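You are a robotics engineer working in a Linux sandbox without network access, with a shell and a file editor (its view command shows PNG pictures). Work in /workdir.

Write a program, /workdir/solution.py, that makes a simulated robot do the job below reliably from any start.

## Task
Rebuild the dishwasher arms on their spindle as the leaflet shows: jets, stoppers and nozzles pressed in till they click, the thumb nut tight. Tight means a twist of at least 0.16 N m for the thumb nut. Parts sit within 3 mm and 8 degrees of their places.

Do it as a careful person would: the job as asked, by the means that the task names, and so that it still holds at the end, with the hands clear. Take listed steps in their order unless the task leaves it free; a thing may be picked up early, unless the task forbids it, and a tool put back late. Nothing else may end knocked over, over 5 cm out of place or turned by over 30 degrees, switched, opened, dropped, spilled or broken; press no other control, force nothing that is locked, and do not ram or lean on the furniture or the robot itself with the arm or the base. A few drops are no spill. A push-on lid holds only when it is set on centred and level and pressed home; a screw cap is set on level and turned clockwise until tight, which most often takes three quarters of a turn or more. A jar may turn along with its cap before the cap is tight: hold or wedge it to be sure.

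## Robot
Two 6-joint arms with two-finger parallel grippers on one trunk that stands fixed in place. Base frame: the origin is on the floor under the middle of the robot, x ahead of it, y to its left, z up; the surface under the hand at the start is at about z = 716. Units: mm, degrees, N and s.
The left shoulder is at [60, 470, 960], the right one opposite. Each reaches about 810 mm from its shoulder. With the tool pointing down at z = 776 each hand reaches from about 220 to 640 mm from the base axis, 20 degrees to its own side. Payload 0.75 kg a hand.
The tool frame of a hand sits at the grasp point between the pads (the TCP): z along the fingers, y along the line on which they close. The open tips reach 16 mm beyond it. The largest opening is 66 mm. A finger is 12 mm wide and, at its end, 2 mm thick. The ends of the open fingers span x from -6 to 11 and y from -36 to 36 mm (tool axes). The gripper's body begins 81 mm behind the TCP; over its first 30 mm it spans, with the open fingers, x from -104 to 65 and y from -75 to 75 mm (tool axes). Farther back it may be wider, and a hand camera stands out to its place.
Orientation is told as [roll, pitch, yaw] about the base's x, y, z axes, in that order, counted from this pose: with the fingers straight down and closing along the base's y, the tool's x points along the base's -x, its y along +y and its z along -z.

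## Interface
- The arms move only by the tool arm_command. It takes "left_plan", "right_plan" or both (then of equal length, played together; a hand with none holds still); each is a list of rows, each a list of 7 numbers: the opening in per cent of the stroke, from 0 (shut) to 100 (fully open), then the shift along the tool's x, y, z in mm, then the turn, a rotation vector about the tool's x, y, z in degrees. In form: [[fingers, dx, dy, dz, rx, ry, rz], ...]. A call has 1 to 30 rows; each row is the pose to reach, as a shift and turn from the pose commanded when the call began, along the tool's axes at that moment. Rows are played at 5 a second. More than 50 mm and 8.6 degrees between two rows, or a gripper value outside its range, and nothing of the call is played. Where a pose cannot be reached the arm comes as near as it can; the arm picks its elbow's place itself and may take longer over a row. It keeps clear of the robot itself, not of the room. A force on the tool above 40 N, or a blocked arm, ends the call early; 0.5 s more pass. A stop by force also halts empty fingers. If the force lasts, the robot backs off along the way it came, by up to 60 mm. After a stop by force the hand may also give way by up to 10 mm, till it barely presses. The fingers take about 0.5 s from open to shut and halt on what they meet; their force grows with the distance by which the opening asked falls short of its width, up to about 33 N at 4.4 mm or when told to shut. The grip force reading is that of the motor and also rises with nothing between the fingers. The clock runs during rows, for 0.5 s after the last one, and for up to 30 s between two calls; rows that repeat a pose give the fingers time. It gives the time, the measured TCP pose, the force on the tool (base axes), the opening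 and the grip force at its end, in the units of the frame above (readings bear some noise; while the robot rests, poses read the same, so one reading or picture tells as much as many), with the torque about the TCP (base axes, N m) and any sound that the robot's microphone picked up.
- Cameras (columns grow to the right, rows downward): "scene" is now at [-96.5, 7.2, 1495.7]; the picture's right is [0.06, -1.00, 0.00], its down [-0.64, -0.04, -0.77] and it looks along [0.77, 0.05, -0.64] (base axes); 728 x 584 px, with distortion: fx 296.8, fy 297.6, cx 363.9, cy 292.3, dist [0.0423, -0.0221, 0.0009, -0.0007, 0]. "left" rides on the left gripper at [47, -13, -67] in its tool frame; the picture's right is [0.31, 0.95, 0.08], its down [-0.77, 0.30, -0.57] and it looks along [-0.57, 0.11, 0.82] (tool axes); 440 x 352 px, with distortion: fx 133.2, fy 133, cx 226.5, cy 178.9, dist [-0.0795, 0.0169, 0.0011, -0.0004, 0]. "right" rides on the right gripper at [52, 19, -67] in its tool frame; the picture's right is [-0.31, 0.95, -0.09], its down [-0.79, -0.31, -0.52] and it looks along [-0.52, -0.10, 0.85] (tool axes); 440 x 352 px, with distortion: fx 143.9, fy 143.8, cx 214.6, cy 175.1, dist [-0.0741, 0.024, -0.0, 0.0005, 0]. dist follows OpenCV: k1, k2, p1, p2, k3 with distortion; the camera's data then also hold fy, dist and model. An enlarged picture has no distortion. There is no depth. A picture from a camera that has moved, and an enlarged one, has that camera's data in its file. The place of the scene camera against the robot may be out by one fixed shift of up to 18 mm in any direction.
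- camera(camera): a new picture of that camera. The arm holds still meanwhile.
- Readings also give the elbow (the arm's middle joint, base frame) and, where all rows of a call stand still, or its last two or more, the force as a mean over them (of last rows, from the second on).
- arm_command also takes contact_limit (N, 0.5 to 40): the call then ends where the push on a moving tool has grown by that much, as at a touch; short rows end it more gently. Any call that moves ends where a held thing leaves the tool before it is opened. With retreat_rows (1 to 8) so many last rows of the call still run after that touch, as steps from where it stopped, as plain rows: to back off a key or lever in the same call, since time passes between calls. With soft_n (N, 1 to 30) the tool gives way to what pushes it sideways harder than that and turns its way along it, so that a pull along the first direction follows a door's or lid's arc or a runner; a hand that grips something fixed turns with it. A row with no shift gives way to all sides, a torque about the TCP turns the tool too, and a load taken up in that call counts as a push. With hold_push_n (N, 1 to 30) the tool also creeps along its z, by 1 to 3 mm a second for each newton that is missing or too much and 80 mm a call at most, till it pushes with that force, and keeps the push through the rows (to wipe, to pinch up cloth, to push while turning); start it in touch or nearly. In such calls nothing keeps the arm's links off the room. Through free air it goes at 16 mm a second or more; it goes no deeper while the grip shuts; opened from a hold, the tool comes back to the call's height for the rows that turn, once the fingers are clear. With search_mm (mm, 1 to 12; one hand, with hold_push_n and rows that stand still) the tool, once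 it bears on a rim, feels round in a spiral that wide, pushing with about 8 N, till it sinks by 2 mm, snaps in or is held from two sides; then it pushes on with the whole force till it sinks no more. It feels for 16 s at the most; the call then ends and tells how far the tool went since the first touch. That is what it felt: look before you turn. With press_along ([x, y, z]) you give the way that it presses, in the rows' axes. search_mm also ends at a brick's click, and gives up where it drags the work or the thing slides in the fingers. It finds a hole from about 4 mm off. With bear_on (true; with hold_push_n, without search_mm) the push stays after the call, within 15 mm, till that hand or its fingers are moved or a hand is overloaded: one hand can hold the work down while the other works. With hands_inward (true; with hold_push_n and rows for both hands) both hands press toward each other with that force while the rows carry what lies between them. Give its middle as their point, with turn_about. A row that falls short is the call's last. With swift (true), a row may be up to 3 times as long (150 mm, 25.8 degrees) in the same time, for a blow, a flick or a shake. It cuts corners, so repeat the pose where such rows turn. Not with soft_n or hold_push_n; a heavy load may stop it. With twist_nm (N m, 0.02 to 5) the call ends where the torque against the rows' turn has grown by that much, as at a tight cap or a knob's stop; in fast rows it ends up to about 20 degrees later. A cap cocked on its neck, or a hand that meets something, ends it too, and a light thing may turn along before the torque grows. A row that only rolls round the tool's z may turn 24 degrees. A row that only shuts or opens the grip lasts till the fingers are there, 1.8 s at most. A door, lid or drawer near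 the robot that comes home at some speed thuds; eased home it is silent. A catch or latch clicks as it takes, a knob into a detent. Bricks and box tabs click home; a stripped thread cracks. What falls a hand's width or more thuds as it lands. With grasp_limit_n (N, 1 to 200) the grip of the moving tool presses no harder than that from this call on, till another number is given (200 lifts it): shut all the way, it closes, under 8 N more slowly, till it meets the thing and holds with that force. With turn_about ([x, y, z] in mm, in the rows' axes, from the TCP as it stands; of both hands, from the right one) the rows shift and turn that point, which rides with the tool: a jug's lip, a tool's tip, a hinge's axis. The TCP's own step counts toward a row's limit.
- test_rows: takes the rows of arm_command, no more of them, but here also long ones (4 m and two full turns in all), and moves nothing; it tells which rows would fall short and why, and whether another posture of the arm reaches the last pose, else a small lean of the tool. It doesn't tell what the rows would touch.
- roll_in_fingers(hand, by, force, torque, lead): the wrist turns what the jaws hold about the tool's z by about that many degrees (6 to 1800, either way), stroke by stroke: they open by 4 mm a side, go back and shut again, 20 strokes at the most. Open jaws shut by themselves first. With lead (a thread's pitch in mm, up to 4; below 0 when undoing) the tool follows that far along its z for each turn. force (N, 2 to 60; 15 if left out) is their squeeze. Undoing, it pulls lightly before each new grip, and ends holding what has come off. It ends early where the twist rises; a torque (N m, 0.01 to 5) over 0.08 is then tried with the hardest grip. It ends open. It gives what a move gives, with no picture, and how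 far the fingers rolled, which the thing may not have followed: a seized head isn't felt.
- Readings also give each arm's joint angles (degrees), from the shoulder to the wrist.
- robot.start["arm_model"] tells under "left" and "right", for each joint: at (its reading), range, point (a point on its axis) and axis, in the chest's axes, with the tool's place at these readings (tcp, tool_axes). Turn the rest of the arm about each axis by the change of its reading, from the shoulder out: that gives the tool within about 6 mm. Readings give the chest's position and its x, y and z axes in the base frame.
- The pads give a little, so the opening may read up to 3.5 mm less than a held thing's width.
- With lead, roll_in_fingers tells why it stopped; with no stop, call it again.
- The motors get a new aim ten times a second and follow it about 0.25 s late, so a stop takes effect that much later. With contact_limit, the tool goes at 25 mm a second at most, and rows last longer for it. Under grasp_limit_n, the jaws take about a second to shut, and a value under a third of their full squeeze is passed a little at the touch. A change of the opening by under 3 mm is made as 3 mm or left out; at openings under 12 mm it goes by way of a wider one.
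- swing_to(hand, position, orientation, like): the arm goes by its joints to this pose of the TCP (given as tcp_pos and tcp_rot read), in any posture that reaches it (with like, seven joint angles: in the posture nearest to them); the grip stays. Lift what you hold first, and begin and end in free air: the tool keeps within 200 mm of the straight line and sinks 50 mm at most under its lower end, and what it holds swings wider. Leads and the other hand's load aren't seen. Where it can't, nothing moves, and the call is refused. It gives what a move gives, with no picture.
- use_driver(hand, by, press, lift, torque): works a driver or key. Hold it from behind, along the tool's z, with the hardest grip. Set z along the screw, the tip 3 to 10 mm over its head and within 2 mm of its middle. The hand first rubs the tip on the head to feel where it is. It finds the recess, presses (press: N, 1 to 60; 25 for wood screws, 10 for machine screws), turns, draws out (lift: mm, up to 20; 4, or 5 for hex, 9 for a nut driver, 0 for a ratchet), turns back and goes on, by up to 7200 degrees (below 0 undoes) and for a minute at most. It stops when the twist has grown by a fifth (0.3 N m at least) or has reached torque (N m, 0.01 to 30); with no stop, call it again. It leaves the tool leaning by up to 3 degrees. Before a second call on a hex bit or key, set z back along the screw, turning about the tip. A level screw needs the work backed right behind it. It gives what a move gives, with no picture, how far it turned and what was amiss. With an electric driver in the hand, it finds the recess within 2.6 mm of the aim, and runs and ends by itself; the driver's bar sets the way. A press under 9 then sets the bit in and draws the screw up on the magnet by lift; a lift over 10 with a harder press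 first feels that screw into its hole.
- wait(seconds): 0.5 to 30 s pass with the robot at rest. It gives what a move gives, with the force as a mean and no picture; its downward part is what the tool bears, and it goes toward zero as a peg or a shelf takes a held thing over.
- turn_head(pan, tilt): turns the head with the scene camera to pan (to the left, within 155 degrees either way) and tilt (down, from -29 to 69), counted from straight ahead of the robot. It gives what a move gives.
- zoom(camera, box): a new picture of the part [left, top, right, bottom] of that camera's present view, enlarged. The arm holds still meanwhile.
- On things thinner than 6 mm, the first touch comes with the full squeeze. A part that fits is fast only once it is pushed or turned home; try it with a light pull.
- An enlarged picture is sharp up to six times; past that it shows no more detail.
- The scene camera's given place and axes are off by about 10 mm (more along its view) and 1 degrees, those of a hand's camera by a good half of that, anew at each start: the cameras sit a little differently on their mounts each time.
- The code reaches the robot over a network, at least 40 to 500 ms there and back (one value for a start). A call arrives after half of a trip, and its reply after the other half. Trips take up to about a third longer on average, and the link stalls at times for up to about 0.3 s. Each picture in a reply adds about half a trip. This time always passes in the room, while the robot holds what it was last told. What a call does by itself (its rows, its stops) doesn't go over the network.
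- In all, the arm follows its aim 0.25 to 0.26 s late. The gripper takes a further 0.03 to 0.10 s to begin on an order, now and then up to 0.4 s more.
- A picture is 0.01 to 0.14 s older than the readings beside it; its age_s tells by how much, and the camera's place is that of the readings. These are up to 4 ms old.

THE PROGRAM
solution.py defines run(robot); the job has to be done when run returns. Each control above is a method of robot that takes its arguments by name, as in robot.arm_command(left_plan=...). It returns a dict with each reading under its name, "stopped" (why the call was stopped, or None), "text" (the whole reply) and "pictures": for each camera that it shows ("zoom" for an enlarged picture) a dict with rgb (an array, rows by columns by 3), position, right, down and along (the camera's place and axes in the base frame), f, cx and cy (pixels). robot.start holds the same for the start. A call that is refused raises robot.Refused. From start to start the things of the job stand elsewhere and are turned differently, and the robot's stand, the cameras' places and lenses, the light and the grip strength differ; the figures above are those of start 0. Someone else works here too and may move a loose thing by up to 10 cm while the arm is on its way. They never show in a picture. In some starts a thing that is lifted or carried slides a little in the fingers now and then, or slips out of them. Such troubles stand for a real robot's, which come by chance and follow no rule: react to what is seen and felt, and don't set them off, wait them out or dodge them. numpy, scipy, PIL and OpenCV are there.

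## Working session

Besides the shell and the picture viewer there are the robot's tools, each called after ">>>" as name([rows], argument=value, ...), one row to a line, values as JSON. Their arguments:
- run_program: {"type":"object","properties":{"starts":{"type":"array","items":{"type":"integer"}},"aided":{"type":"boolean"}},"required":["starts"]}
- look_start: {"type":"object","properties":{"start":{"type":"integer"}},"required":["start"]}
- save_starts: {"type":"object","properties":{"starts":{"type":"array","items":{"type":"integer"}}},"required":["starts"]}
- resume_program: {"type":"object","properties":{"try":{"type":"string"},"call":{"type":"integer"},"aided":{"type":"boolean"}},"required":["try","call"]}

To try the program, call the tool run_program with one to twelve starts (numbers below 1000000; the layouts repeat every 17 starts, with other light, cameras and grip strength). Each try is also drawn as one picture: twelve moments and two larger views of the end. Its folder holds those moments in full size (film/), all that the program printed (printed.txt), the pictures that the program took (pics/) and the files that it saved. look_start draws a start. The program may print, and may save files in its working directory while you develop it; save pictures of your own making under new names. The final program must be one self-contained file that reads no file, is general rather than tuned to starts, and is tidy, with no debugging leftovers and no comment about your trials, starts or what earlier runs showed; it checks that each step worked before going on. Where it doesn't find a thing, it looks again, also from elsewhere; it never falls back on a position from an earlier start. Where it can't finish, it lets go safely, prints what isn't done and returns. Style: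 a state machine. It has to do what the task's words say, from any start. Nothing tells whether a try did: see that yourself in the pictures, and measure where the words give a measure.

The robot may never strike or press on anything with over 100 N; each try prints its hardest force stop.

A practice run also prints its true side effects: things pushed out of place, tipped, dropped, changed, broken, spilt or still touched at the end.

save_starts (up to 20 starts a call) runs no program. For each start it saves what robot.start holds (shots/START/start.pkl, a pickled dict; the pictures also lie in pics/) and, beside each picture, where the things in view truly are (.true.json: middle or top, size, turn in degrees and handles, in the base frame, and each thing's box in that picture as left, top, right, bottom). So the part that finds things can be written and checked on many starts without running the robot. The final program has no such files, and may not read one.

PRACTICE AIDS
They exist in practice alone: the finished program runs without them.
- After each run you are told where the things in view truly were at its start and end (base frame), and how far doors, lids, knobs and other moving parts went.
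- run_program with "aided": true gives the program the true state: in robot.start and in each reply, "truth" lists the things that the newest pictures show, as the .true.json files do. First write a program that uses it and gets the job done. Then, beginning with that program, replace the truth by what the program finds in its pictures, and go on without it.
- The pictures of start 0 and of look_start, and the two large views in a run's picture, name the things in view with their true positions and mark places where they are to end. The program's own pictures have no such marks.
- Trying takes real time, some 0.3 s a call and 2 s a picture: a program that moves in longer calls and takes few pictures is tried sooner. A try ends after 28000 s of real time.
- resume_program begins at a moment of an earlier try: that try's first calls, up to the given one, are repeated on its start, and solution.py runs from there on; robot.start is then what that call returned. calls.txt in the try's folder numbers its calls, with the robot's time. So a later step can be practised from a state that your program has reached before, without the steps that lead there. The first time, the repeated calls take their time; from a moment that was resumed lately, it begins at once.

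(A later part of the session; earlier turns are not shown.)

```bash
cd /workdir && cat src/d_*.py src/e_*.py
```

```text
# ---------------------------------------------------------------- what is believed

MM_AND_DEGREES = np.array([1, 1, 1, DEG, DEG, DEG])


def spread(level=0.0, height=0.0, tilt=0.0, yaw=0.0):
    """Standard deviations of a pose, in mm and degrees."""
    return np.array([level, level, height, tilt, tilt, yaw], float)


class Belief:
    """Mean and covariance of all that is uncertain: the robot's errors and the places of things."""

    def __init__(self):
        self.mean, self.cov = np.zeros(0), np.zeros((0, 0))

    def add(self, deviations):
        span = slice(len(self.mean), len(self.mean) + len(deviations))
        self.mean, self.cov = np.pad(self.mean, (0, len(deviations))), np.pad(self.cov, (0, len(deviations)))
        self.loosen(span, deviations)
        return span

    def loosen(self, span, deviations, keep=1.0):
        self.mean[span] *= keep
        self.cov[span] *= keep
        self.cov[:, span] *= keep
        self.cov[span, span] += np.diag(np.square(deviations))

    def root(self):
        """A matrix that turns unit noise into noise with this covariance."""
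        values, vectors = np.linalg.eigh(self.cov)
        return vectors[:, values > 1e-9] * np.sqrt(values[values > 1e-9])


def twists(origins, axes):
    """Columns of speed at the bench's origin and of turn, for a degree about each axis."""
    return np.c_[np.cross(origins, axes), axes].T * DEG


class Link:
    """A frame that rides on a parent (None is the bench top), at an uncertain offset."""

    def __init__(self, belief, parent=None, local=frame(), deviations=spread()):
        self.belief, self.parent, self.local = belief, parent, local
        self.span = belief.add(deviations)

    def put(self, parent, local, deviations):
        self.parent, self.local = parent, local
        self.belief.loosen(self.span, deviations, keep=0)

    def hang_on(self, parent):
        """Lets the frame ride on another parent, from where it is now."""
        pose, motion = self.pose(), self.motion()
        self.parent, self.local = parent, inverse(parent.pose()) @ pose if parent else pose
        self.belief.mean[self.span] = 0
        riding, change = self.motion(), np.eye(len(self.belief.mean))
        change[self.span] += np.linalg.solve(riding[:, self.span], motion - riding)
        self.belief.cov = change @ self.belief.cov @ change.T

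    def level(self, deviations):
        """Takes the frame to lie level again, at the height where it was put."""
        offset = self.offset()
        self.put(self.parent, flat(*offset[:2, 3], self.local[2, 3], yaw_of(offset)), deviations)

    def rides_on(self, link):
        return self is link or bool(self.parent) and self.parent.rides_on(link)

    def loosen(self, deviations):
        self.belief.loosen(self.span, deviations)

    def step(self):
        return self.belief.mean[self.span] * MM_AND_DEGREES

    def offset(self):
        return nudged(self.local, self.step())

    def pose(self):
        return self.parent.pose() @ self.offset() if self.parent else self.offset()

    def motion(self):
        """The frame's twist for a unit change in each entry of the belief."""
        if self.parent:
            motion, axes = self.parent.motion(), self.parent.pose()[:3, :3]
        else:
            motion, axes = np.zeros((6, len(self.belief.mean))), np.eye(3)
        motion[:, self.span] = np.c_[np.r_[axes, np.zeros((3, 3))], twists(self.pose()[:3, 3], axes.T)]
        return motion


class Thing(Link):
    def __init__(self, belief, kind, parent=None):
        super().__init__(belief, parent)
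        self.kind, self.found = kind, False


# ---------------------------------------------------------------- fitting outlines to pictures

MATCH = .55         # the share of an outline that must lie on edges
FEWEST_POINTS = 10  # with less of an outline in sight, a picture tells nothing of the thing

Outline = namedtuple('Outline', 'pixels normals paints owners flow')


def camera_pose(picture):
    axes = np.c_[picture['right'], picture['down'], picture['along']]
    return frame(picture['position'], Rotation.from_matrix(axes).as_matrix())


def with_warmth(colours, floor, scale):
    """The colours with a fourth channel that tells red from blue whatever the shading."""
    red, blue = colours[..., 0], colours[..., 2]
    return np.dstack([colours, scale * (red - blue) / (red + blue + floor)])


def slopes(rgb, blur):
    """For each pixel and paint, the direction in which the paint fades: of unit length on a clear edge."""
    smooth = with_warmth(cv2.GaussianBlur(rgb, (0, 0), blur), 30, 120)
    across, down = (cv2.Sobel(smooth, -1, 1 - axis, axis, scale=-1 / 8) @ PAINT_MIX.T for axis in (0, 1))
    size = np.sqrt(across ** 2 + down ** 2 + 6)
    return across / size, down / size


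def balanced(rgb):
    """The picture without its cast toward red or blue."""
    pixels = rgb[::4, ::4].reshape(-1, 3) + 1.0
    red, _, blue = pixels[pixels[:, 1] >= np.median(pixels[:, 1])].T
    return (rgb * np.median(red / blue) ** np.array([-.5, 0, .5])).astype(np.float32)


class View:
    """An undistorted picture, with the link of the camera that took it and the things that may show in it."""

    def __init__(self, picture, camera, things):
        self.rgb, self.camera, self.things, self.belief = balanced(picture['rgb']), camera, things, camera.belief
        self.focal, self.centre = picture['f'], np.array([picture['cx'], picture['cy']])
        self.size = np.array(self.rgb.shape[1::-1])
        self.light = cv2.GaussianBlur((self.rgb / 255) ** 2.2, (0, 0), .8)
        self.slopes = slopes(self.rgb, 2)

    def project(self, points):
        """Pixels of points, and how far inside the picture they are."""
        seen = apply(inverse(self.camera.pose()), points)
        pixels = seen[..., :2] / np.maximum(seen[..., 2:], 1e-3) * self.focal + self.centre
        return pixels, np.minimum(pixels, self.size - 1 - pixels).min(-1)

    def in_sight(self, points, owners, things):
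        eye = self.camera.pose()[:3, 3]
        clear = np.ones(len(points), bool)
        for index, thing in enumerate(things + [other for other in self.things if other.found and other not in things]):
            back = inverse(thing.pose())
            start = apply(back, eye)
            rays = apply(back, points) - start
            for solid in thing.kind.bodies:
                enter, leave = solid.hides(start, rays, .7)
                behind = (enter < leave) & (leave > 0) & (enter < 1)
                if isinstance(solid, Hull):
                    clear &= ~behind | (owners == index)
                elif behind.any():
                    core_enter, core_leave = solid.hides(start, rays, -.3 - max(solid.bevels))
                    clear &= ~(behind & ((leave < 1) | (core_enter < np.minimum(core_leave, 1))))
        return clear

    def outline(self, things):
        """Where the belief puts the things' edges, and how they move in the picture as the belief changes."""
        camera = self.camera.pose()
        rows = [np.zeros((0, 11))]
        for index, thing in enumerate(things):
            pose = thing.pose()
            eye = apply(inverse(pose), camera[:3, 3])
            for solid in thing.kind.solids:
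                for points, tangents, outward in solid.outline(eye, min(4 * length(eye) / self.focal, 3)):
                    rows.append(np.c_[apply(pose, points), tangents @ pose[:3, :3].T, outward @ pose[:3, :3].T,
                                      np.tile((solid.paint, index), (len(points), 1))])
        rows = np.vstack(rows)
        rows = rows[(self.project(rows[:, :3])[1] > 3) & ((rows[:, :3] - camera[:3, 3]) @ camera[:3, 2] < 1.3 * self.focal)]
        rows = rows[self.in_sight(rows[:, :3], rows[:, 10], things)]
        points = rows[:, :3]
        seen = apply(inverse(camera), points)
        gain = (camera[:3, :2].T - (seen[:, :2] / seen[:, 2:])[..., None] * camera[:3, 2]) * self.focal / seen[:, 2:, None]
        normals = unit(np.einsum('nij,nj->ni', gain, rows[:, 3:6]))[:, ::-1] * (1, -1)
        normals *= np.sign(np.einsum('ni,nij,nj->n', normals, gain, rows[:, 6:9]))[:, None]
        paints, owners = rows[:, 9:].T.astype(int)
        levers = np.concatenate([gain, np.cross(points[:, None], gain)], 2)
        flow = np.zeros((len(points), 2, len(self.belief.mean)))
        own_motion = self.camera.motion()
        for index in np.unique(owners):
            flow[owners == index] = levers[owners == index] @ (things[index].motion() - own_motion)
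        return Outline(self.project(points)[0], normals, paints, owners, flow)

    def rough_match(self, outline, root):
        """The likeliest draw from the belief that lays the outline near edges."""
        pixels, normals, paints, _, flow = (values[::len(outline.pixels) // 300 + 1] for values in outline)
        shifts, sizes, modes = np.linalg.svd(flow.reshape(2 * len(pixels), -1) @ root, full_matrices=False)
        wide = sizes * np.abs(shifts).max(0) > 1.5
        if not wide.any():
            return np.zeros(root.shape[1])
        dice = np.random.default_rng(0)
        best = np.zeros((1, wide.sum()))
        for scatter in (1.3, .5, .2, .07):
            draws = np.resize(best, (1200, wide.sum()))
            draws[len(best):] += scatter * dice.standard_normal(draws[len(best):].shape)
            moved = pixels + ((draws * sizes[wide]) @ shifts[:, wide].T).reshape(len(draws), -1, 2)
            x, y = np.clip(moved + .5, 0, self.size - 1).astype(int).T
            fit = sum(slope[y, x, paints[:, None]] * normal[:, None] for slope, normal in zip(self.slopes, normals.T))
            best = draws[np.argsort(.5 * (draws ** 2).sum(1) - (np.maximum(fit, 0) ** 3).sum(0))[:12]]
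        return best[0] @ modes[wide]

    def nearest_edges(self, outline, reach):
        """How far outward of each point an edge of its paint lies, in pixels, and how clear it is, from 0 to 1."""
        steps = np.arange(-reach - 1, reach + 1.01, .5)
        places = (outline.pixels[:, None] + steps[:, None] * outline.normals[:, None]).astype(np.float32)
        light = cv2.remap(self.light, places, None, cv2.INTER_CUBIC, borderMode=cv2.BORDER_REPLICATE)
        exposure = 116 / (np.abs(light).mean((1, 2))[:, None] + .003) ** .55
        paint = np.einsum('nsc,nc->ns', with_warmth(light, .012, 60 / exposure), PAINT_MIX[outline.paints]) * exposure
        fall = paint[:, :-2] - paint[:, 2:]
        before, here, after = fall[:, :-2], fall[:, 1:-1], fall[:, 2:]
        peaks = np.where((here >= before) & (here > after) & (here > 3), here, 0)
        best = np.arange(len(peaks)), (peaks * np.exp(-(steps[2:-2] / reach) ** 2)).argmax(1)
        fine = .25 * (before[best] - after[best]) / np.minimum(before[best] - 2 * here[best] + after[best], -1e-6)
        return steps[2:-2][best[1]] + np.clip(fine, -.5, .5), np.minimum(peaks[best] / 8, 1)

    def match(self, things):
        """Fits the things' outlines. Gives each one's score and the belief that follows from those that match."""
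        prior, root = self.belief.mean, self.belief.root()
        outline = self.outline(things)
        if len(outline.pixels) < FEWEST_POINTS:
            return {}, prior, self.belief.cov
        draw = self.rough_match(outline, root)
        for reach in (6, 3, 2):
            self.belief.mean = prior + root @ draw
            outline = self.outline(things)
            self.belief.mean = prior
            if len(outline.pixels) < FEWEST_POINTS:
                return {}, prior, self.belief.cov
            offsets, clearness = self.nearest_edges(outline, reach)
            gain = np.einsum('ni,nij->nj', outline.normals, outline.flow) @ root
            wanted = offsets + gain @ draw
            counts = np.bincount(outline.owners, minlength=len(things))
            trust = clearness * 4 / (1 + counts[outline.owners] / 80)
            for scale in np.geomspace(reach / 2, .5, 4):
                weights = trust / (1 + ((wanted - gain @ draw) / scale) ** 2)
                draw = np.linalg.solve(gain.T * weights @ gain + np.eye(len(draw)), gain.T * weights @ wanted)
        hits = np.bincount(outline.owners, clearness * (np.abs(wanted - gain @ draw) < 1.2), len(things))
        shares = hits / np.maximum(counts, FEWEST_POINTS)
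        weights *= shares[outline.owners] >= MATCH
        doubt = np.linalg.inv(gain.T * weights @ gain + np.eye(len(draw)))
        scores = {thing: share for thing, share, count in zip(things, shares, counts) if count >= FEWEST_POINTS}
        return scores, prior + root @ doubt @ (gain.T * weights @ wanted), root @ doubt @ root.T

    def absorb(self, things):
        """Updates the belief from the things that match; gives the score of each thing in sight."""
        scores = {}
        while things:
            latest, self.belief.mean, self.belief.cov = self.match(things)
            scores.update(latest)
            things = [thing for thing, score in latest.items() if score < MATCH]
            if len(things) == len(latest):
                break
        return scores
```

```bash
cd /workdir && cat src/f_*.py src/g_*.py src/h_*.py
```

```text
# ---------------------------------------------------------------- the bench from above

CHART_LOW, CHART_HIGH, CELL = np.array([200, -680]), np.array([860, 460]), 2
CHART = np.dstack(np.meshgrid(*map(np.arange, CHART_LOW, CHART_HIGH, (CELL, CELL)), 0.0))


def cells(points):
    """Index into a chart for each point."""
    spots = np.clip((points[..., :2] - CHART_LOW) / CELL + .5, 0, np.array(CHART.shape[1::-1]) - 1).astype(int)
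    return spots[..., 1], spots[..., 0]


def patch(points):
    """The cells of a chart that lie within the hull of the points."""
    corners = cv2.convexHull(((points[:, :2] - CHART_LOW) / CELL * 16).astype(np.int32))
    return cv2.fillConvexPoly(np.zeros(CHART.shape[:2], np.uint8), corners, 1, shift=4) > 0


def widened(chart, margin):
    size = 2 * round(margin / CELL) + 1
    return cv2.dilate(chart.astype(np.float32), cv2.getStructuringElement(cv2.MORPH_ELLIPSE, (size, size)))


class Chart:
    """The scene camera's views, laid onto a level plane at some height over the bench top."""

    def __init__(self, views, level=16):
        self.eye, self.level = views[0].camera.pose()[:3, 3], level
        self.rgb, inside = np.zeros(CHART.shape, np.float32), np.zeros(CHART.shape[:2])
        for view in views:
            pixels, depth = view.project(CHART + UP * self.level)
            picture = cv2.remap(cv2.blur(view.rgb, (3, 3)), pixels.astype(np.float32), None, cv2.INTER_LINEAR)
            self.rgb[depth > inside] = picture[depth > inside]
            inside = np.maximum(inside, depth)
        self.seen = inside > 0
        tint = self.tint()
        red, green, blue = tint.transpose(2, 0, 1)
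        self.covered = self.seen & ((np.abs(tint.mean(2) + .1) > .5) | (np.ptp(tint, axis=2) > .28))
        golden = (green - blue > .5) & (red - green > .15)
        self.painted = {BLUE: (blue - red > .7) & (blue - green > .45), RED: (red - green > 1.2) & (red - blue > 1),
                        YELLOW: golden, BRASS: golden, BLACK: (green < -.7) & (np.abs(red - blue - .25) < .7)}

    def tint(self):
        """The logarithm of each cell's colour over that of the bare bench."""
        light = np.log((self.rgb / 255) ** 2.2 + .004)
        light -= np.median(light[self.seen], 0)
        x, y = ((CHART[..., :2] - CHART_LOW) / (CHART_HIGH - CHART_LOW) * 2 - 1).transpose(2, 0, 1)
        terms = np.dstack([x ** i * y ** j for i in range(5) for j in range(5 - i)])
        tint = light
        for limit in (.5, .35, .25, .2, .2):
            bare = self.seen & (np.abs(tint).max(2) < limit)
            known = terms[bare]
            tint = light - terms @ np.linalg.solve(known.T @ known + 40 * np.eye(15), known.T @ light[bare])
        return tint

    def along_sight(self, points, z):
        """Where the lines of sight through the points have the height z."""
        return self.eye + (points - self.eye) * (z - self.eye[2]) / (points[..., 2:] - self.eye[2])

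    def shadow(self, things):
        """The cells in which the things show."""
        shadow = np.zeros(CHART.shape[:2], bool)
        for thing in things:
            for solid in thing.kind.bodies:
                shadow |= patch(self.along_sight(apply(thing.pose(), solid.corners), self.level))
        return shadow

    def clutter(self, things):
        """The heights of all else on the bench: small things are taken to be low, large ones to slope up like a leaflet."""
        other = self.covered & (widened(self.shadow(things), 8) == 0)
        other = ndimage.binary_fill_holes(ndimage.binary_opening(other, iterations=2))
        labels = ndimage.label(other)[0]
        large = other & (np.bincount(labels.ravel())[labels] * CELL ** 2 > 3000)
        columns = np.arange(large.shape[1])
        behind_foot = columns - np.maximum.accumulate(np.where(large, 0, columns), axis=1)
        return np.where(large, np.minimum(10 + 1.8 * CELL * behind_foot, 280), 22 * other)

    def blobs(self, paint, skip):
        """The middles of the spots of this paint that are of a small part's size."""
        spots = (self.painted[paint] & self.seen & ~skip).astype(np.uint8)
        for operation in (cv2.MORPH_CLOSE, cv2.MORPH_OPEN):
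            spots = cv2.morphologyEx(spots, operation, np.ones((3, 3)))
        _, _, stats, middles = cv2.connectedComponentsWithStats(spots)
        return [np.r_[CHART_LOW + middle * CELL, self.level] for (_, _, wide, high, area), middle in zip(stats, middles)
                if area * CELL ** 2 > 70 and max(wide, high) * CELL < 70]

    def likely_poses(self, kind, skip, count=3):
        """The poses at which the rim and the holes of a large thing lie best on edges."""
        top = kind.solids[0].high[2]
        runs = [run for solid in kind.solids if solid.paint == kind.paint for run in solid.outline(UP * 1000, 3)]
        points, outward = (np.vstack([run[column] for run in runs]) for column in (0, 2))
        half = int(np.linalg.norm(points[:, :2], axis=1).max() / CELL) + 2
        edges = [np.ascontiguousarray(slope[..., kind.paint]) for slope in slopes(self.rgb, 1)]
        scores, yaws = np.zeros((2,) + CHART.shape[:2])
        for yaw in np.linspace(-np.pi, 0, half, endpoint=False):
            x, y, _ = np.round(points @ turn(UP * yaw).T / CELL).astype(int).T + half
            kernels = np.zeros((2, 2 * half + 1, 2 * half + 1), np.float32)
            kernels[:, y, x] = turn(UP * yaw)[:2] @ outward.T
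            score = sum(cv2.filter2D(edge, -1, kernel, borderType=cv2.BORDER_CONSTANT) for edge, kernel in zip(edges, kernels))
            yaws[score > scores] = yaw
            scores = np.maximum(scores, score)
        scores[skip] = 0
        poses = []
        for _ in range(count):
            best = np.unravel_index(scores.argmax(), scores.shape)
            poses.append(flat(*self.along_sight(CHART[best] + UP * self.level, top)[:2], yaw=yaws[best]))
            scores[np.linalg.norm(CHART - CHART[best], axis=2) < 20] = 0
        return poses


# ---------------------------------------------------------------- where things are

BENCH_HEIGHT = 720
TILES = list(itertools.product((350, 650), (-470, -110, 250)))
TILE_CORNERS = np.array([(x, y, 0) for x in (-160, 160) for y in (-190, 190)])


class Trouble(Exception):
    """A step didn't work out."""


class Halted(Trouble):
    """An arm stopped on force, which its own friction can bring about."""


class Bench:
    """Keeps track of the things on the bench."""

    def __init__(self, robot):
        self.robot, self.belief = robot, Belief()
        self.base = Link(self.belief, None, frame(-UP * BENCH_HEIGHT), spread(25, 10, .2, 1.5))
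        self.camera = Link(self.belief, self.base, frame(), spread(14, 14, 1.2, 1.2))
        self.things, self.fingers = [], []
        self.spindle, self.wash_arm, self.rinse_arm = map(self.add, (SPINDLE, WASH_ARM, RINSE_ARM))
        self.large = [self.spindle, self.add(RACK), self.add(RACK), self.wash_arm, self.rinse_arm]
        self.small = [self.add(kind) for kind in [WASHER, BUSH, NUT, NUT] + [JET] * 6 + [STOPPER] * 2 + [NOZZLE] * 4]
        self.scene = None
        self.clutter = np.zeros(CHART.shape[:2])

    def add(self, kind):
        self.things.append(Thing(self.belief, kind))
        return self.things[-1]

    def known(self):
        return [thing for thing in self.things if thing.found]

    def all_of(self, kind):
        return [thing for thing in self.known() if thing.kind is kind]

    def aim_head(self, pan=-12, tilt=52):
        self.robot.turn_head(pan=pan, tilt=tilt)
        self.scene = self.robot.camera(camera='scene')['pictures']['scene']
        self.camera.local = camera_pose(self.scene)
        self.camera.loosen(spread(2, 2, .2, .2))

    def view_of(self, points):
        """An enlarged picture from the scene camera that takes in the points."""
        seen = apply(inverse(self.camera.pose()), points)
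        pixels = seen[:, :2] / seen[:, 2:] * self.scene['f'] + (self.scene['cx'], self.scene['cy'])
        size = np.array(self.scene['rgb'].shape[1::-1])
        half = size / 2 * np.clip((np.ptp(pixels, axis=0) / size).max(), 1 / 6, .9)
        middle = np.clip((pixels.min(0) + pixels.max(0)) / 2, half + 1, size - half - 1)
        reply = self.robot.zoom(camera='scene', box=np.r_[middle - half, middle + half].tolist())
        return View(reply['pictures']['zoom'], self.camera, self.things + self.fingers)

    def survey(self):
        """Checks the known things with the scene camera, and looks for the others."""
        views = [self.view_of(TILE_CORNERS + (x, y, 0)) for x, y in TILES]
        self.verify(views)
        for thing in self.large:
            if not thing.found:
                self.find_large(thing, views)
        self.find_small(Chart(views), views)
        self.clutter = Chart(views, 0).clutter(self.known())

    def verify(self, views):
        """Forgets the loose things that no longer show at their places."""
        loose = [thing for thing in self.known() if not thing.rides_on(self.spindle)]
        for thing in loose:
            if not thing.parent:
                thing.loosen(spread(2, 0, 0, 1.5))
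        scores = [view.absorb(self.known()) for view in views]
        for thing in loose:
            thing.found = max(seen.get(thing, 0) for seen in scores) >= MATCH and (thing.parent or thing).found

    def choose(self, options, views, least):
        """Puts a thing at the best of the options (thing, parent, pose, deviations), if that one matches."""
        def score(thing, *place):
            thing.put(*place)
            view = max(views, key=lambda view: view.project(thing.pose()[:3, 3])[1])
            return view.match([thing])[0].get(thing, 0)

        scores = [score(*option) for option in options]
        if max(scores, default=0) < least:
            return None
        thing, *place = options[np.argmax(scores)]
        thing.put(*place)
        thing.found = True
        for view in sorted(views, key=lambda view: -view.project(thing.pose()[:3, 3])[1]):
            view.absorb([thing])
        return thing

    def find_large(self, thing, views):
        chart = Chart(views)
        taken = chart.shadow(other for other in self.large[1:] if other.found)
        self.choose([(thing, None, pose, spread(15, 0, 0, 2)) for pose in chart.likely_poses(thing.kind, taken)], views, MATCH)

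    def find_small(self, chart, views):
        def missing(paint):
            return {thing.kind: thing for thing in self.small if not thing.found and thing.kind.paint == paint}.values()

        def blobs(paint):
            known = chart.shadow(thing for thing in self.small if thing.found)
            return chart.blobs(paint, widened(known, 4) + self.clutter > 0)

        for kind in (JET, STOPPER, NOZZLE):
            for blob in blobs(kind.paint):
                self.choose([(thing, rack, frame(seat), spread(.7, .2, 1)) for thing in missing(kind.paint)
                             if thing.kind is kind for rack in self.all_of(RACK) for seat in RACK_SEATS
                             if length((apply(rack.pose(), seat) - chart.along_sight(blob, 22))[:2]) < 8], views, MATCH)
        for kind in (WASHER, BUSH, NUT, NUT):
            self.choose([(thing, None, flat(*chart.along_sight(blob, kind.height / 2)[:2]), spread(5))
                         for thing in missing(kind.paint) if thing.kind is kind for blob in blobs(kind.paint)], views, MATCH)


# ---------------------------------------------------------------- arms and hands

JOINT_AXES = np.array([UP, LEFT, LEFT, AHEAD, LEFT, AHEAD])
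TOOL_AXES = turn(LEFT * np.pi / 2)
LINK_WEIGHTS = np.array([0, 8, 7, 0, 1, 7.5])                   # N
USUAL_POSTURE = np.array([0, -25, 50, 0, 65, 0]) * DEG
USUAL_TORQUES = np.array([0, 8, 3, 0, 0, 0])                    # N m
JOINT_DOUBTS = np.array([[2, 2.5, 2.5, 3.5, 3, 3],              # degrees
                         [0, .2, .3, .7, .7, 0],                # degrees per N m
                         [1.5, 1.5, 1.5, 1.5, 1.5, 1.5]])       # degrees per radian
HAND_PLAY = spread(.7, .7, .3, .3)
STROKE = 66
PINCH = np.array([2.5, 0, 11])                                  # where the fingers hold a thing
LEAST_BEND, EASY_BEND = 22 * DEG, 48 * DEG                      # of the elbow
FOLDING = np.array([[0, -.5, -.05, 0, .55, 0],                  # the turns that bend the elbow: the shoulder's part first,
                    [0, -.5, 1, 0, -.5, 0]])                    # then the whole
SAG = np.array([2, 0, 3.5])                                     # how far inward and under its aim a sinking arm rests
MOST_TRIM = np.array([10, 10, 18])
PARKED = np.array([260, 0, 70])                                 # from the shoulder


class Chain:
    """An ideal arm. Its angles are waist, shoulder, elbow, forearm roll, wrist bend and spin; at zero it points ahead."""

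    def __init__(self, model, chest):
        joints = np.array([model['point'][1], model['point'][3], model['point'][5], model['tcp']]) + chest
        self.shoulder = joints[0]
        self.upper, self.fore, self.hand = np.linalg.norm(np.diff(joints, axis=0), axis=1)

    def forward(self, angles):
        """The tool's pose, the places of the joints and of the tool, and the joints' axes."""
        places, axes, rotation = [self.shoulder], [], np.eye(3)
        for angle, axis, link in zip(angles, JOINT_AXES, (0, self.upper, self.fore, 0, 0, self.hand)):
            rotation = rotation @ turn(axis * angle)
            axes.append(rotation @ axis)
            places.append(places[-1] + rotation[:, 0] * link)
        return frame(places[-1], rotation @ TOOL_AXES), np.array(places), np.array(axes)

    def pose(self, angles):
        return self.forward(angles)[0]

    def to_wrist(self, pose):
        return pose[:3, 3] - pose[:3, 2] * self.hand - self.shoulder

    def angles(self, pose, least_bend=0.0):
        wrist = self.to_wrist(pose)
        cosine = (wrist @ wrist - self.upper ** 2 - self.fore ** 2) / (2 * self.upper * self.fore)
        elbow = np.arccos(np.clip(cosine, -1, np.cos(least_bend)))
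        shoulder = -np.arcsin(unit(wrist)[2]) - np.arctan2(self.fore * np.sin(elbow), self.upper + self.fore * np.cos(elbow))
        rest = (turn(UP * heading(wrist)) @ turn(LEFT * (shoulder + elbow))).T @ pose[:3, :3] @ TOOL_AXES.T
        return np.array([heading(wrist), shoulder, elbow, np.arctan2(rest[1, 0], -rest[2, 0]),
                         np.arccos(np.clip(rest[0, 0], -1, 1)), np.arctan2(rest[0, 1], rest[0, 2])])

    def error_terms(self, angles):
        """What each joint's error grows with: nothing, the weight that it bears, and its angle."""
        _, places, axes = self.forward(angles)
        middles = (places[:-1] + places[1:]) / 2
        torques = [-LINK_WEIGHTS[j:] @ np.cross(axes[j], middles[j:] - places[j])[:, 2] / 1000 for j in range(6)]
        return np.array([np.ones(6), torques - USUAL_TORQUES, angles - USUAL_POSTURE])


class Hand(Link):
    """A gripper. Its pose is the true one on the bench: that of the readings, put right by what its camera has seen."""

    def __init__(self, bench, name):
        belief, start = bench.belief, bench.robot.start
        super().__init__(belief, Link(belief, bench.base, frame(), spread(2, 2, .3, .1)), frame(), HAND_PLAY)
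        self.bench, self.robot, self.name = bench, bench.robot, name
        self.chain = Chain(start['arm_model'][name], start['chest position'])
        self.errors = belief.add(JOINT_DOUBTS.ravel())
        self.fingers = {side: Thing(belief, kind, self) for side, kind in FINGERS.items()}
        bench.fingers += self.fingers.values()
        self.angles, self.opening, self.heard = USUAL_POSTURE, STROKE, ''
        self.read(start)
        self.aim, self.goal, self.trim = self.reading, self.angles, np.zeros(3)
        self.held = None
        self.lens = start['pictures'][name]
        self.camera = Link(belief, self, inverse(self.reading) @ camera_pose(self.lens), spread(4, 5, .6, .6))

    def read(self, reply):
        axes = Rotation.from_euler('xyz', reply[self.name + '_tcp_rot'], degrees=True).as_matrix() @ FINGERS_DOWN
        self.note_pose(frame(reply[self.name + '_tcp_pos'], axes))
        self.width = reply[self.name + '_gripper_width']
        self.force = np.array(reply[self.name + '_wrist_force'])
        self.heard += reply.get('heard') or ''
        for side, finger in self.fingers.items():
            finger.local, finger.found = frame(LEFT * side * self.width / 2), True
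        return reply

    def note_pose(self, reading):
        angles = self.chain.angles(reading)
        keep = np.exp(-length(angles - self.angles) / (30 * DEG))
        self.belief.loosen(self.span, HAND_PLAY * np.sqrt(1 - keep ** 2), keep)
        self.reading, self.angles, self.terms = reading, angles, self.chain.error_terms(angles)

    def joint_errors(self, terms):
        return (self.belief.mean[self.errors].reshape(terms.shape) * terms).sum(0) * DEG

    def offset(self):
        return nudged(self.chain.forward(self.angles + self.joint_errors(self.terms))[0], self.step())

    def motion(self):
        motion, base = super().motion(), self.parent.pose()
        _, places, axes = self.chain.forward(self.angles + self.joint_errors(self.terms))
        joints = twists(apply(base, places[:-1]), axes @ base[:3, :3].T)
        motion[:, self.errors] = np.hstack([joints * term for term in self.terms])
        return motion

    def angles_for(self, target):
        """The angles that would be read with the tool truly at the target."""
        angles = true = self.chain.angles(nudged(inverse(self.parent.pose()) @ target, -self.step()), LEAST_BEND)
        for _ in range(2):
            angles = true - self.joint_errors(self.chain.error_terms(angles))
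        return angles

    def drag(self, angles):
        """How far the joints of a rising arm trail their aims: the more, the more weight the shoulder bears."""
        torque = (self.chain.error_terms(angles)[1] + USUAL_TORQUES)[1] + (.55 * self.held.kind.weight if self.held else 0)
        return np.array([0, .6 + .28 * torque, .65 + 1.5 * max(1 - angles[2] / EASY_BEND, 0), 0, -.4, 0]) * DEG

    def line(self, first, last):
        """Postures from one to another along a straight line, with the tool turning as the joints would turn it."""
        start, end = (self.chain.pose(angles)[:3, 3] for angles in (first, last))
        count = int(max(length(end - start) / 38, length(last - first) / (20 * DEG))) + 1
        return [self.chain.angles(frame(start + share * (end - start), self.chain.pose(first + share * (last - first))[:3, :3]))
                for share in np.arange(1, count + 1) / count]

    def play(self, poses, **options):
        for first in range(0, len(poses), 20):
            part = poses[first:first + 20]
            rows = [np.r_[100 * self.opening / STROKE, step[:3, 3], turn_vector(step[:3, :3]) / DEG].tolist()
                    for step in inverse(self.aim) @ part]
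            reply = self.read(self.robot.arm_command(**{self.name + '_plan': rows}, **options))
            self.aim = part[-1]
            if reply['stopped']:
                self.aim, self.goal = self.reading, self.angles
                raise (Halted if 'force' in reply['stopped'] else Trouble)(f'the {self.name} arm {reply["stopped"]}')
        return reply

    def follow(self, postures, stride, **options):
        poses = []
        for first, last in zip([self.chain.angles(self.aim), *postures], postures):
            step = gap(self.chain.pose(last), self.chain.pose(first))
            count = int(max(length(step[:3]) / stride, length(step[3:]) / (7 * DEG))) + 1
            poses += map(self.chain.pose, np.linspace(first, last, count + 1)[1:])
        return self.play(poses, **options)

    def move(self, target, stride=10, lifting=0.0, **options):
        """Goes straight to a pose. Lifting is the share of a rising arm's drag to allow for."""
        first, self.goal = self.goal, self.angles_for(target)
        return self.follow(self.line(first, self.goal) - lifting * self.drag(self.goal), stride, **options)

    def cross(self, over_here, over_there, target):
        """Goes up, across and down. Near full reach, shoulder and elbow move in turn, lest their friction stop the arm."""
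        def bent(angles, bend, part=1):
            return angles + max(bend - angles[2], 0) * FOLDING[part]

        def rising(*postures):
            return [angles - self.drag(angles) for angles in postures]

        down = self.angles_for(target)
        up = bent(self.angles_for(over_here), min(self.angles[2] - 2 * DEG, EASY_BEND))
        across = bent(self.angles_for(over_there), min(down[2] - 2 * DEG, EASY_BEND))
        if up[2] < EASY_BEND - DEG:
            self.follow(rising(self.angles, bent(up, EASY_BEND, 0)), 12)
            postures = [self.angles, self.angles, bent(up, EASY_BEND), bent(up, EASY_BEND)]
        else:
            postures = rising(*self.line(self.goal, up))
        postures += rising(*self.line(bent(up, EASY_BEND), bent(across, EASY_BEND)))
        if across[2] < EASY_BEND - DEG:
            self.follow(postures + rising(bent(across, EASY_BEND, 0)), 30)
            postures = [self.angles, self.angles, across]
        self.goal, self.trim = down, turn(UP * down[0]) @ SAG
        self.follow(postures + self.line(across, down), 40)

    def lower(self, target, point, gain=.65):
        """One stage of a descent. Gives how far a point of the tool is left off its mark, and allows for that from now on."""
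        self.move(shifted(target, self.trim))
        miss = apply(self.pose(), point) - apply(target, point)
        self.trim = np.clip(self.trim - gain * miss, -MOST_TRIM, MOST_TRIM)
        return miss

    def open_to(self, opening, **options):
        self.opening = min(opening, STROKE)
        return self.play([self.aim] * 2, **options)

    def swing(self, pose):
        """Goes to a pose by the joints; after that the aim is known exactly."""
        rotation = Rotation.from_matrix(pose[:3, :3] @ FINGERS_DOWN).as_euler('xyz', degrees=True)
        self.read(self.robot.swing_to(hand=self.name, position=pose[:3, 3].tolist(), orientation=rotation.tolist()))
        self.aim, self.goal = pose, self.chain.angles(pose)

    def park(self):
        self.swing(frame(self.chain.shoulder + PARKED, FINGERS_DOWN))

    def view(self, field=.9):
        """An enlarged picture about the fingertips; field is the tangent of half its width."""
        size = np.array(self.lens['rgb'].shape[1::-1])
        seen = apply(inverse(self.camera.offset()), PINCH + UP * 15)
        half = size / 2 * min(2 * field * self.lens['f'] / size[0], .9)
        middle = np.clip(seen[:2] / seen[2] * self.lens['f'] + (self.lens['cx'], self.lens['cy']), half + 1, size - half - 1)
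        picture = self.robot.zoom(camera=self.name, box=np.r_[middle - half, middle + half].tolist())['pictures']['zoom']
        self.note_pose(camera_pose(picture) @ inverse(self.camera.local))
        return View(picture, self.camera, self.bench.things + self.bench.fingers)

    def look(self, field=.9):
        return self.view(field).absorb(list(self.fingers.values()) + self.bench.known())

    def shoulder(self):
        return apply(self.parent.pose(), self.chain.shoulder)

    def spare_reach(self, pose):
        return self.chain.upper + self.chain.fore - length(self.chain.to_wrist(inverse(self.parent.pose()) @ pose))

    def outward(self, point):
        return heading(point - self.shoulder())


def pinching(point, bearing, lean=0.0):
    """The tool's pose when it pinches at a point, with the fingers leaning toward a bearing and closing across it."""
    return frame(point, turn(UP * bearing) @ turn(-LEFT * lean) @ FINGERS_DOWN) @ frame(-PINCH)
```

```bash
cd /workdir && cat src/i_*.py src/j_*.py src/k_*.py
```

```text
# ---------------------------------------------------------------- choosing grips and places

SPARE_OPENING = 11
NEAREST = 290       # nothing is set down nearer to the robot

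Plan = namedtuple('Plan', 'cost hand thing grip goal')


def skin(sections, spacing, layers):
    """Points all over a shape that is given by its sections."""
    points = []
    for first, last in zip(sections, sections[1:]):
        for z, *spans in np.linspace(np.hstack(first), np.hstack(last), int((first[0] - last[0]) / layers) + 2):
            xs, ys = (np.linspace(low, high, int((high - low) / spacing) + 2) for low, high in (spans[:2], spans[2:]))
            points += itertools.product(xs, ys, [z])
    return np.array(points)


FINGER_SKIN = np.vstack([skin(BLADE, 10, 3), skin(KNUCKLE, 12, 12), skin(CARRIAGE, 12, 14)])
BODY_SKIN = np.vstack([skin(part, 11, 16) for part in (RAIL, HAND_CAMERA, BRACKET)])


def gripper_skin(opening):
    finger = FINGER_SKIN + LEFT * opening / 2
    return np.vstack([finger, finger * (1, -1, 1), BODY_SKIN])


def thing_skin(kind):
    return np.vstack([*np.linspace(kind.corners * (0, 1, 1), kind.corners, 12), kind.corners * (1, .3, 1)])


class Relief:
    """The height of all that stands on the bench, but for one thing, and of a hand that rests on it."""
    MARGINS = {2: np.inf, 6: 3, 14: .7}     # what it costs to come nearer than so many mm

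    def __init__(self, bench, skip=None, hand=None):
        self.heights = bench.clutter.copy()
        for thing in bench.known():
            for solid in thing.kind.bodies * (not thing.rides_on(skip)):
                corners = apply(thing.pose(), solid.corners)
                self.heights = np.maximum(self.heights, patch(corners) * corners[:, 2].max())
        if hand:
            for points, margin in ((gripper_skin(hand.width), 6), (BODY_SKIN, 22)):
                points, heights = apply(hand.pose(), points), np.zeros_like(self.heights)
                np.maximum.at(heights, cells(points), points[:, 2])
                self.heights = np.maximum(self.heights, widened(heights, margin))
        self.wider = {margin: widened(self.heights, margin) for margin in self.MARGINS}

    def sunk(self, points, margin):
        """How far each point lies under the highest thing within the margin."""
        return self.wider[margin][cells(points)] - points[:, 2]

    def crowding(self, pose, points):
        placed, headroom = apply(pose, points), np.clip(-points[:, 2] / 50, 0, 1)
        return next((cost for margin, cost in self.MARGINS.items() if (self.sunk(placed, margin) + margin * headroom > 0).any()), 0)

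    def free_spot(self, hands):
        """A clear place for a small thing, in easy reach of the hands."""
        spots = CHART[(CHART[..., 0] >= NEAREST) & (widened(self.heights, 50) == 0)]
        return frame(spots[np.max([np.linalg.norm(spots - hand.shoulder(), axis=1) for hand in hands], 0).argmin()])


def pinch_height(floor, lean):
    """How high leaning fingers pinch when their tips are just clear of a floor."""
    return floor + 1.3 + 5 * (abs(np.sin(lean)) + np.cos(lean))


def grips(thing):
    """Tool poses that pinch a thing across its axis, in lists of those that hold it in the same way, each with its weakness."""
    pose, kind = thing.pose(), thing.kind
    ends = apply(pose, np.outer(kind.grip, UP))
    middle, floor = ends.mean(0), ends[:, 2].min() - kind.width / 2 * length(pose[:2, 2])
    for lean in np.arange(-50, 51, 5) * DEG:
        point = np.r_[middle[:2], max(pinch_height(floor, lean), middle[2] - 2)]
        if kind in (WASH_ARM, RINSE_ARM):
            fingers, bar = gripper_skin(kind.width - 2), kind.solids[0]
            for bearing, rise in itertools.product(np.arange(-180, 180, 6) * DEG, (2, 6, 10)):
                grip = pinching(point + UP * rise, yaw_of(pose) + bearing, lean)
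                deep = point[2] + rise < pose[2, 3] + kind.height - 1.5
                if deep and not (np.abs(apply(inverse(pose) @ grip, fingers)) < bar.high + 1.5).all(1).any():
                    yield rise / 5, [grip]
        elif abs(pose[2, 2]) > .9:
            centred = frame(AHEAD * PINCH * (kind is NUT and not lean))
            yield 0, [pinching(point, bearing, lean) @ centred for bearing in np.arange(-180, 180, 10) * DEG]
        else:
            for side in (1, -1):
                yield 0, [pinching(point, heading(side * pose[:3, 2]), lean)]


def strain(hand, pose, points, relief, weight=0.0):
    """How awkward it is for a hand to work at a pose; infinite where it can't."""
    raised = shifted(inverse(hand.parent.pose()) @ pose, UP * 45)
    spare = hand.spare_reach(shifted(pose, UP * 45))
    _, _, elbow, roll, bend, spin = (hand.chain.angles(raised) - hand.joint_errors(hand.terms)) / DEG
    if spare < 21 or elbow > 150 or abs(roll) > 80 or not 15 < bend < 118 or abs(spin) > 160:
        return np.inf
    stretch = (max(70 - spare, 0) / 20) ** 2 * (1 + weight)
    return relief.crowding(pose, points) + (lean_of(pose) / (20 * DEG)) ** 2 + (spin / 60) ** 2 + (roll / 40) ** 2 + stretch


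def best_plan(hands, thing, goals, relief, most_lean=np.pi):
    """The least awkward way for one of the hands to carry a thing to one of the goal poses in a single grip."""
    best = Plan(np.inf, None, thing, None, None)
    points, back = gripper_skin(thing.kind.width + SPARE_OPENING), inverse(thing.pose())
    for (weakness, alike), hand in itertools.product(grips(thing), hands):
        if lean_of(alike[0]) <= most_lean:
            costs = [weakness + strain(hand, grip, points, relief, thing.kind.weight) for grip in alike]
            cost, grip = min(costs), alike[np.argmin(costs)]
            for goal in goals * int(cost < best.cost):
                total = cost + strain(hand, goal @ back @ grip, points, relief, thing.kind.weight)
                if total < best.cost:
                    best = Plan(total, hand, thing, grip, goal)
    return best


def spun(pose, kind):
    """The poses that look the same as this one."""
    return [nudged(pose, np.r_[0, 0, 0, UP * angle * DEG]) for angle in range(0, 360, 180 if kind in (WASH_ARM, RINSE_ARM) else 12)]


def way_cost(way, kind, relief):
    """How long and how narrow a way over the bench top is for a thing."""
    points, cost = thing_skin(kind) + UP, 0
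    for first, last in zip(way, way[1:]):
        step = gap(last, first)
        narrow = [min(relief.crowding(nudged(first, step * share), points), 20) for share in np.linspace(.1, 1, 10)]
        cost += (length(step[:3]) / 150 + length(step[3:]) / 2) * (1 + np.mean(narrow))
    return cost


def ways(start, goal):
    """Ways from one pose to another: straight, or by the near edge of the bench."""
    yield [start, goal]
    for share in (.15, .5, .85):
        between = nudged(start, gap(goal, start) * share)
        yield [start, shifted(between, AHEAD * (NEAREST - between[0, 3])), goal]


def bearing_on(rack_pose, end):
    """The tool's pose when shut fingers bear on a rack, leaning over one of its ends."""
    lean = 45 * DEG
    return rack_pose @ pinching(end * .6 + UP * pinch_height(RACK.height, lean), heading(-end), lean)


# ---------------------------------------------------------------- handling things

HEADROOM = 20
HOVER, *STAGES = 58, 42, 28, 17, 9, 3
TOUCH = 5           # N


def travel(hand, target, tries=4):
    """Goes to a pose, over all that stands in the way."""
    relief, points, start = Relief(hand.bench, hand.held), gripper_skin(hand.width), hand.pose()
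    if hand.held:
        corners = hand.held.kind.corners
        points = np.vstack([points, *apply(hand.held.offset(), np.linspace(corners * (0, 1, 1), corners, 12))])
    path = [nudged(start, gap(target, start) * share) for share in np.linspace(0, 1, 30)]
    height = HEADROOM + max(pose[2, 3] + relief.sunk(apply(pose, points), 14).max() for pose in path)
    try:
        hand.cross(*(shifted(pose, UP * max(height - pose[2, 3], 5)) for pose in (start, target)), target)
    except Halted:
        if not tries:
            raise
        travel(hand, target, tries - 1)


def slanting(hand, pose, height):
    """A pose on the way down to this one. The way slants, so that no joint has to turn back against its friction."""
    aside = .1 * height ** 1.26
    outward = aside * min(hand.spare_reach(pose) / 60, 1)
    return shifted(pose, turn(UP * hand.outward(pose[:3, 3])) @ (outward, .8 * aside, height))


def approach(hand, target, point, watch):
    """Brings a point of the tool to just over its place at the pose that target() gives, and watches on the way."""
    travel(hand, slanting(hand, target(), HOVER))
    for height in STAGES:
        miss = hand.lower(slanting(hand, target(), height), point, .9 if height == STAGES[0] else np.array([.5, .5, .35]))
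        watch()
        log('   stage', height, 'miss', miss.round(1), 'after look', (apply(hand.pose(), point) - apply(slanting(hand, target(), height), point)).round(1))


def sink(hand, target, point, heights, push):
    """Goes straight down by these heights over a pose, till it pushes so hard. Gives the height that is left."""
    free = hand.force[2]
    for height in heights:
        left = height + hand.lower(shifted(target, UP * height), point, np.array([.3, .3, 0]))[2]
        log('   sink', height, (apply(hand.pose(), point) - apply(target, point)).round(1), hand.force[2] - free)
        if hand.force[2] - free > push:
            break
    return left


def rise(hand, height):
    hand.move(shifted(hand.pose(), UP * height), 15, lifting=1)


def sight(hand, thing):
    """Makes sure that a thing is where it was, or close by."""
    if hand.look().get(thing, 0) < MATCH:
        raise Trouble(f'the {thing.kind.name} is not where it was')


def pick(hand, thing, grip):
    hold = inverse(thing.pose()) @ grip
    hand.opening = thing.kind.width + SPARE_OPENING
    entry = apply(thing.pose(), thing.kind.corners)[:, 2].max() - apply(grip, PINCH)[2]
    (thing.parent or thing).loosen(spread(3, 0, 0, 1.5))
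    approach(hand, lambda: shifted(thing.pose() @ hold, UP * entry), PINCH, lambda: sight(hand, thing))
    log('   final', hand.lower(thing.pose() @ hold, PINCH))
    hand.open_to(0)
    if not -4.5 < hand.width - thing.kind.width < 1.5:
        raise Trouble(f'the fingers missed the {thing.kind.name}')
    (thing.parent or thing).loosen(spread(1, 0, 0, 1))
    hand.look()
    thing.hang_on(hand)
    thing.loosen(spread(.2, .2, .5, .5))
    log('   held', thing.offset()[:3, 3], thing.offset()[:3, 2])
    hand.held = thing
    rise(hand, 30)


def bring(hand, goal, entry):
    """Carries the held thing to just over the place where it first meets its seat, so high over the goal."""
    thing = hand.held
    approach(hand, lambda: shifted(goal(), UP * entry) @ inverse(thing.offset()), thing.offset()[:3, 3], lambda: sight(hand, thing))
    log('   held', thing.offset()[:3, 3], thing.offset()[:3, 2])
    return goal() @ inverse(thing.offset()), thing.offset()[:3, 3]


def release(hand, parent, local, deviations):
    thing = hand.held
    hand.move(hand.pose(), lifting=.35)
    hand.open_to(thing.kind.width + SPARE_OPENING)
    hand.held = None
    thing.put(parent, local, deviations)
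    hand.look()
    rise(hand, 30)


# ---------------------------------------------------------------- the job

Seat = namedtuple('Seat', 'kind holder place')
State = Enum('State', 'PREPARE CHOOSE FETCH PASS_ON THREAD PRESS SCREW RECOVER FINISH DONE')


class Job:
    def __init__(self, robot):
        self.bench = bench = Bench(robot)
        self.hands = [Hand(bench, 'right'), Hand(bench, 'left')]
        self.seats = [Seat(WASHER, bench.spindle, (0, 0, 35)),
                      Seat(WASH_ARM, bench.spindle, (0, 0, 41)),
                      *[Seat(JET, bench.wash_arm, (x, 0, 10)) for x in JET_HOLES],
                      *[Seat(STOPPER, bench.wash_arm, (x, 0, 10)) for x in STOPPER_HOLES],
                      Seat(BUSH, bench.spindle, (0, 0, 67)),
                      Seat(RINSE_ARM, bench.spindle, (0, 0, 83)),
                      *[Seat(NOZZLE, bench.rinse_arm, (x, 0, 6)) for x in NOZZLE_HOLES],
                      Seat(NUT, bench.spindle, (0, 0, 103))]
        self.fitted, self.troubles = {}, 0
        self.plan = self.seat = self.active = None
        self.state = State.PREPARE

    def run(self):
        while self.state is not State.DONE:
            try:
                self.state = getattr(self, self.state.name.lower())()
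            except Trouble:
                self.troubles += 1
                self.state = State.RECOVER if self.troubles < 4 else State.DONE

    def use(self, hand):
        if self.active not in (None, hand):
            travel(self.active, self.active.parent.pose() @ frame(self.active.chain.shoulder + PARKED, FINGERS_DOWN))
        self.active = hand

    def prepare(self):
        for hand in self.hands:
            hand.park()
        self.bench.aim_head()
        self.bench.survey()
        for hand in self.hands:
            self.use(hand)
            spot = min((rack.pose()[:3, 3] for rack in self.bench.all_of(RACK)), key=lambda spot: length(spot - hand.shoulder()))
            for height, lean, swing, hand.opening in ((110, 0, 0, 60), (70, 20, 35, 35), (60, 0, -35, 45)):
                hand.move(pinching(spot + UP * height, hand.outward(spot) + swing * DEG, lean * DEG))
                view = hand.view()
                view.absorb(list(hand.fingers.values()))
                view.absorb(self.bench.known())
        return State.CHOOSE

    def choose(self):
        seats = [seat for seat in self.seats if seat not in self.fitted]
        if not seats:
            return State.FINISH
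        kind = seats[0].kind
        things = [thing for thing in self.bench.all_of(kind) if thing not in self.fitted.values()]
        thing = min(things, key=lambda thing: thing.pose()[1, 3])
        self.seat = min((seat for seat in seats if seat.kind is kind), key=lambda seat: apply(seat.holder.pose(), seat.place)[1])
        relief = Relief(self.bench, thing)
        self.plan = best_plan(self.hands, thing, spun(self.seat.holder.pose() @ frame(self.seat.place), kind), relief)
        log('PLAN', kind.name, self.seat.place, self.plan.cost, self.plan.hand and self.plan.hand.name)
        if self.plan.cost > 6 and kind not in (WASH_ARM, RINSE_ARM) and thing.pose()[1, 3] > 0:
            self.seat = None
            self.plan = best_plan(self.hands, thing, spun(flat(320, -30), kind), relief)
            log('  RELAY', self.plan.cost, self.plan.hand and self.plan.hand.name)
        log('  lean', np.arccos(-self.plan.grip[2, 2].clip(-1, 1)) / DEG)
        return State.FETCH

    def fetch(self):
        self.use(self.plan.hand)
        pick(self.plan.hand, self.plan.thing, self.plan.grip)
        if not self.seat:
            return State.PASS_ON
        return State.SCREW if self.seat.kind is NUT else State.THREAD if self.seat.holder is self.bench.spindle else State.PRESS

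    def pass_on(self):
        hand, thing = self.plan.hand, self.plan.thing
        sink(hand, *bring(hand, lambda: self.plan.goal, 0), (-1, -4, -7), 3)
        release(hand, None, flat(*thing.pose()[:2, 3]), spread(2))
        return State.CHOOSE

    def thread(self):
        hand, thing, seat = self.plan.hand, self.plan.thing, self.seat
        local = flat(*seat.place, yaw_of(inverse(seat.holder.pose()) @ self.plan.goal))
        entry = 105 - seat.place[2]
        heights = [entry - 2, *np.linspace(entry - 8, 0, int(entry / 10) + 1), -3, -6]
        if sink(hand, *bring(hand, lambda: seat.holder.pose() @ local, entry), heights, 7) > 3:
            raise Trouble('stuck')
        release(hand, seat.holder, local, spread(.5, .5, .3, 3))
        self.fitted[seat] = thing
        return State.CHOOSE

    def press(self):
        hand, thing, seat = self.plan.hand, self.plan.thing, self.seat
        local = flat(*seat.place, yaw_of(inverse(seat.holder.pose()) @ self.plan.goal))
        seat.holder.loosen(spread(.3, .2, .3, 1))
        sink(hand, *bring(hand, lambda: seat.holder.pose() @ local, STEM), np.arange(9, -22, -3), 26)
        self.bench.view_of(apply(seat.holder.pose(), seat.holder.kind.corners))
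        seat.holder.loosen(spread(.3, .2, .3, 1))
        release(hand, seat.holder, local, spread(.3, .5, .5))
        self.fitted[seat] = thing
        return State.CHOOSE

    def recover(self):
        hand = self.active
        if hand.held:
            return State.DONE
        hand.open_to(self.plan.thing.kind.width + SPARE_OPENING)
        rise(hand, 30)
        self.use(None)
        hand.park()
        self.bench.survey()
        return State.CHOOSE

    def screw(self):
        return State.DONE

    def finish(self):
        self.use(None)
        return State.DONE


def run(robot):
    Job(robot).run()
```

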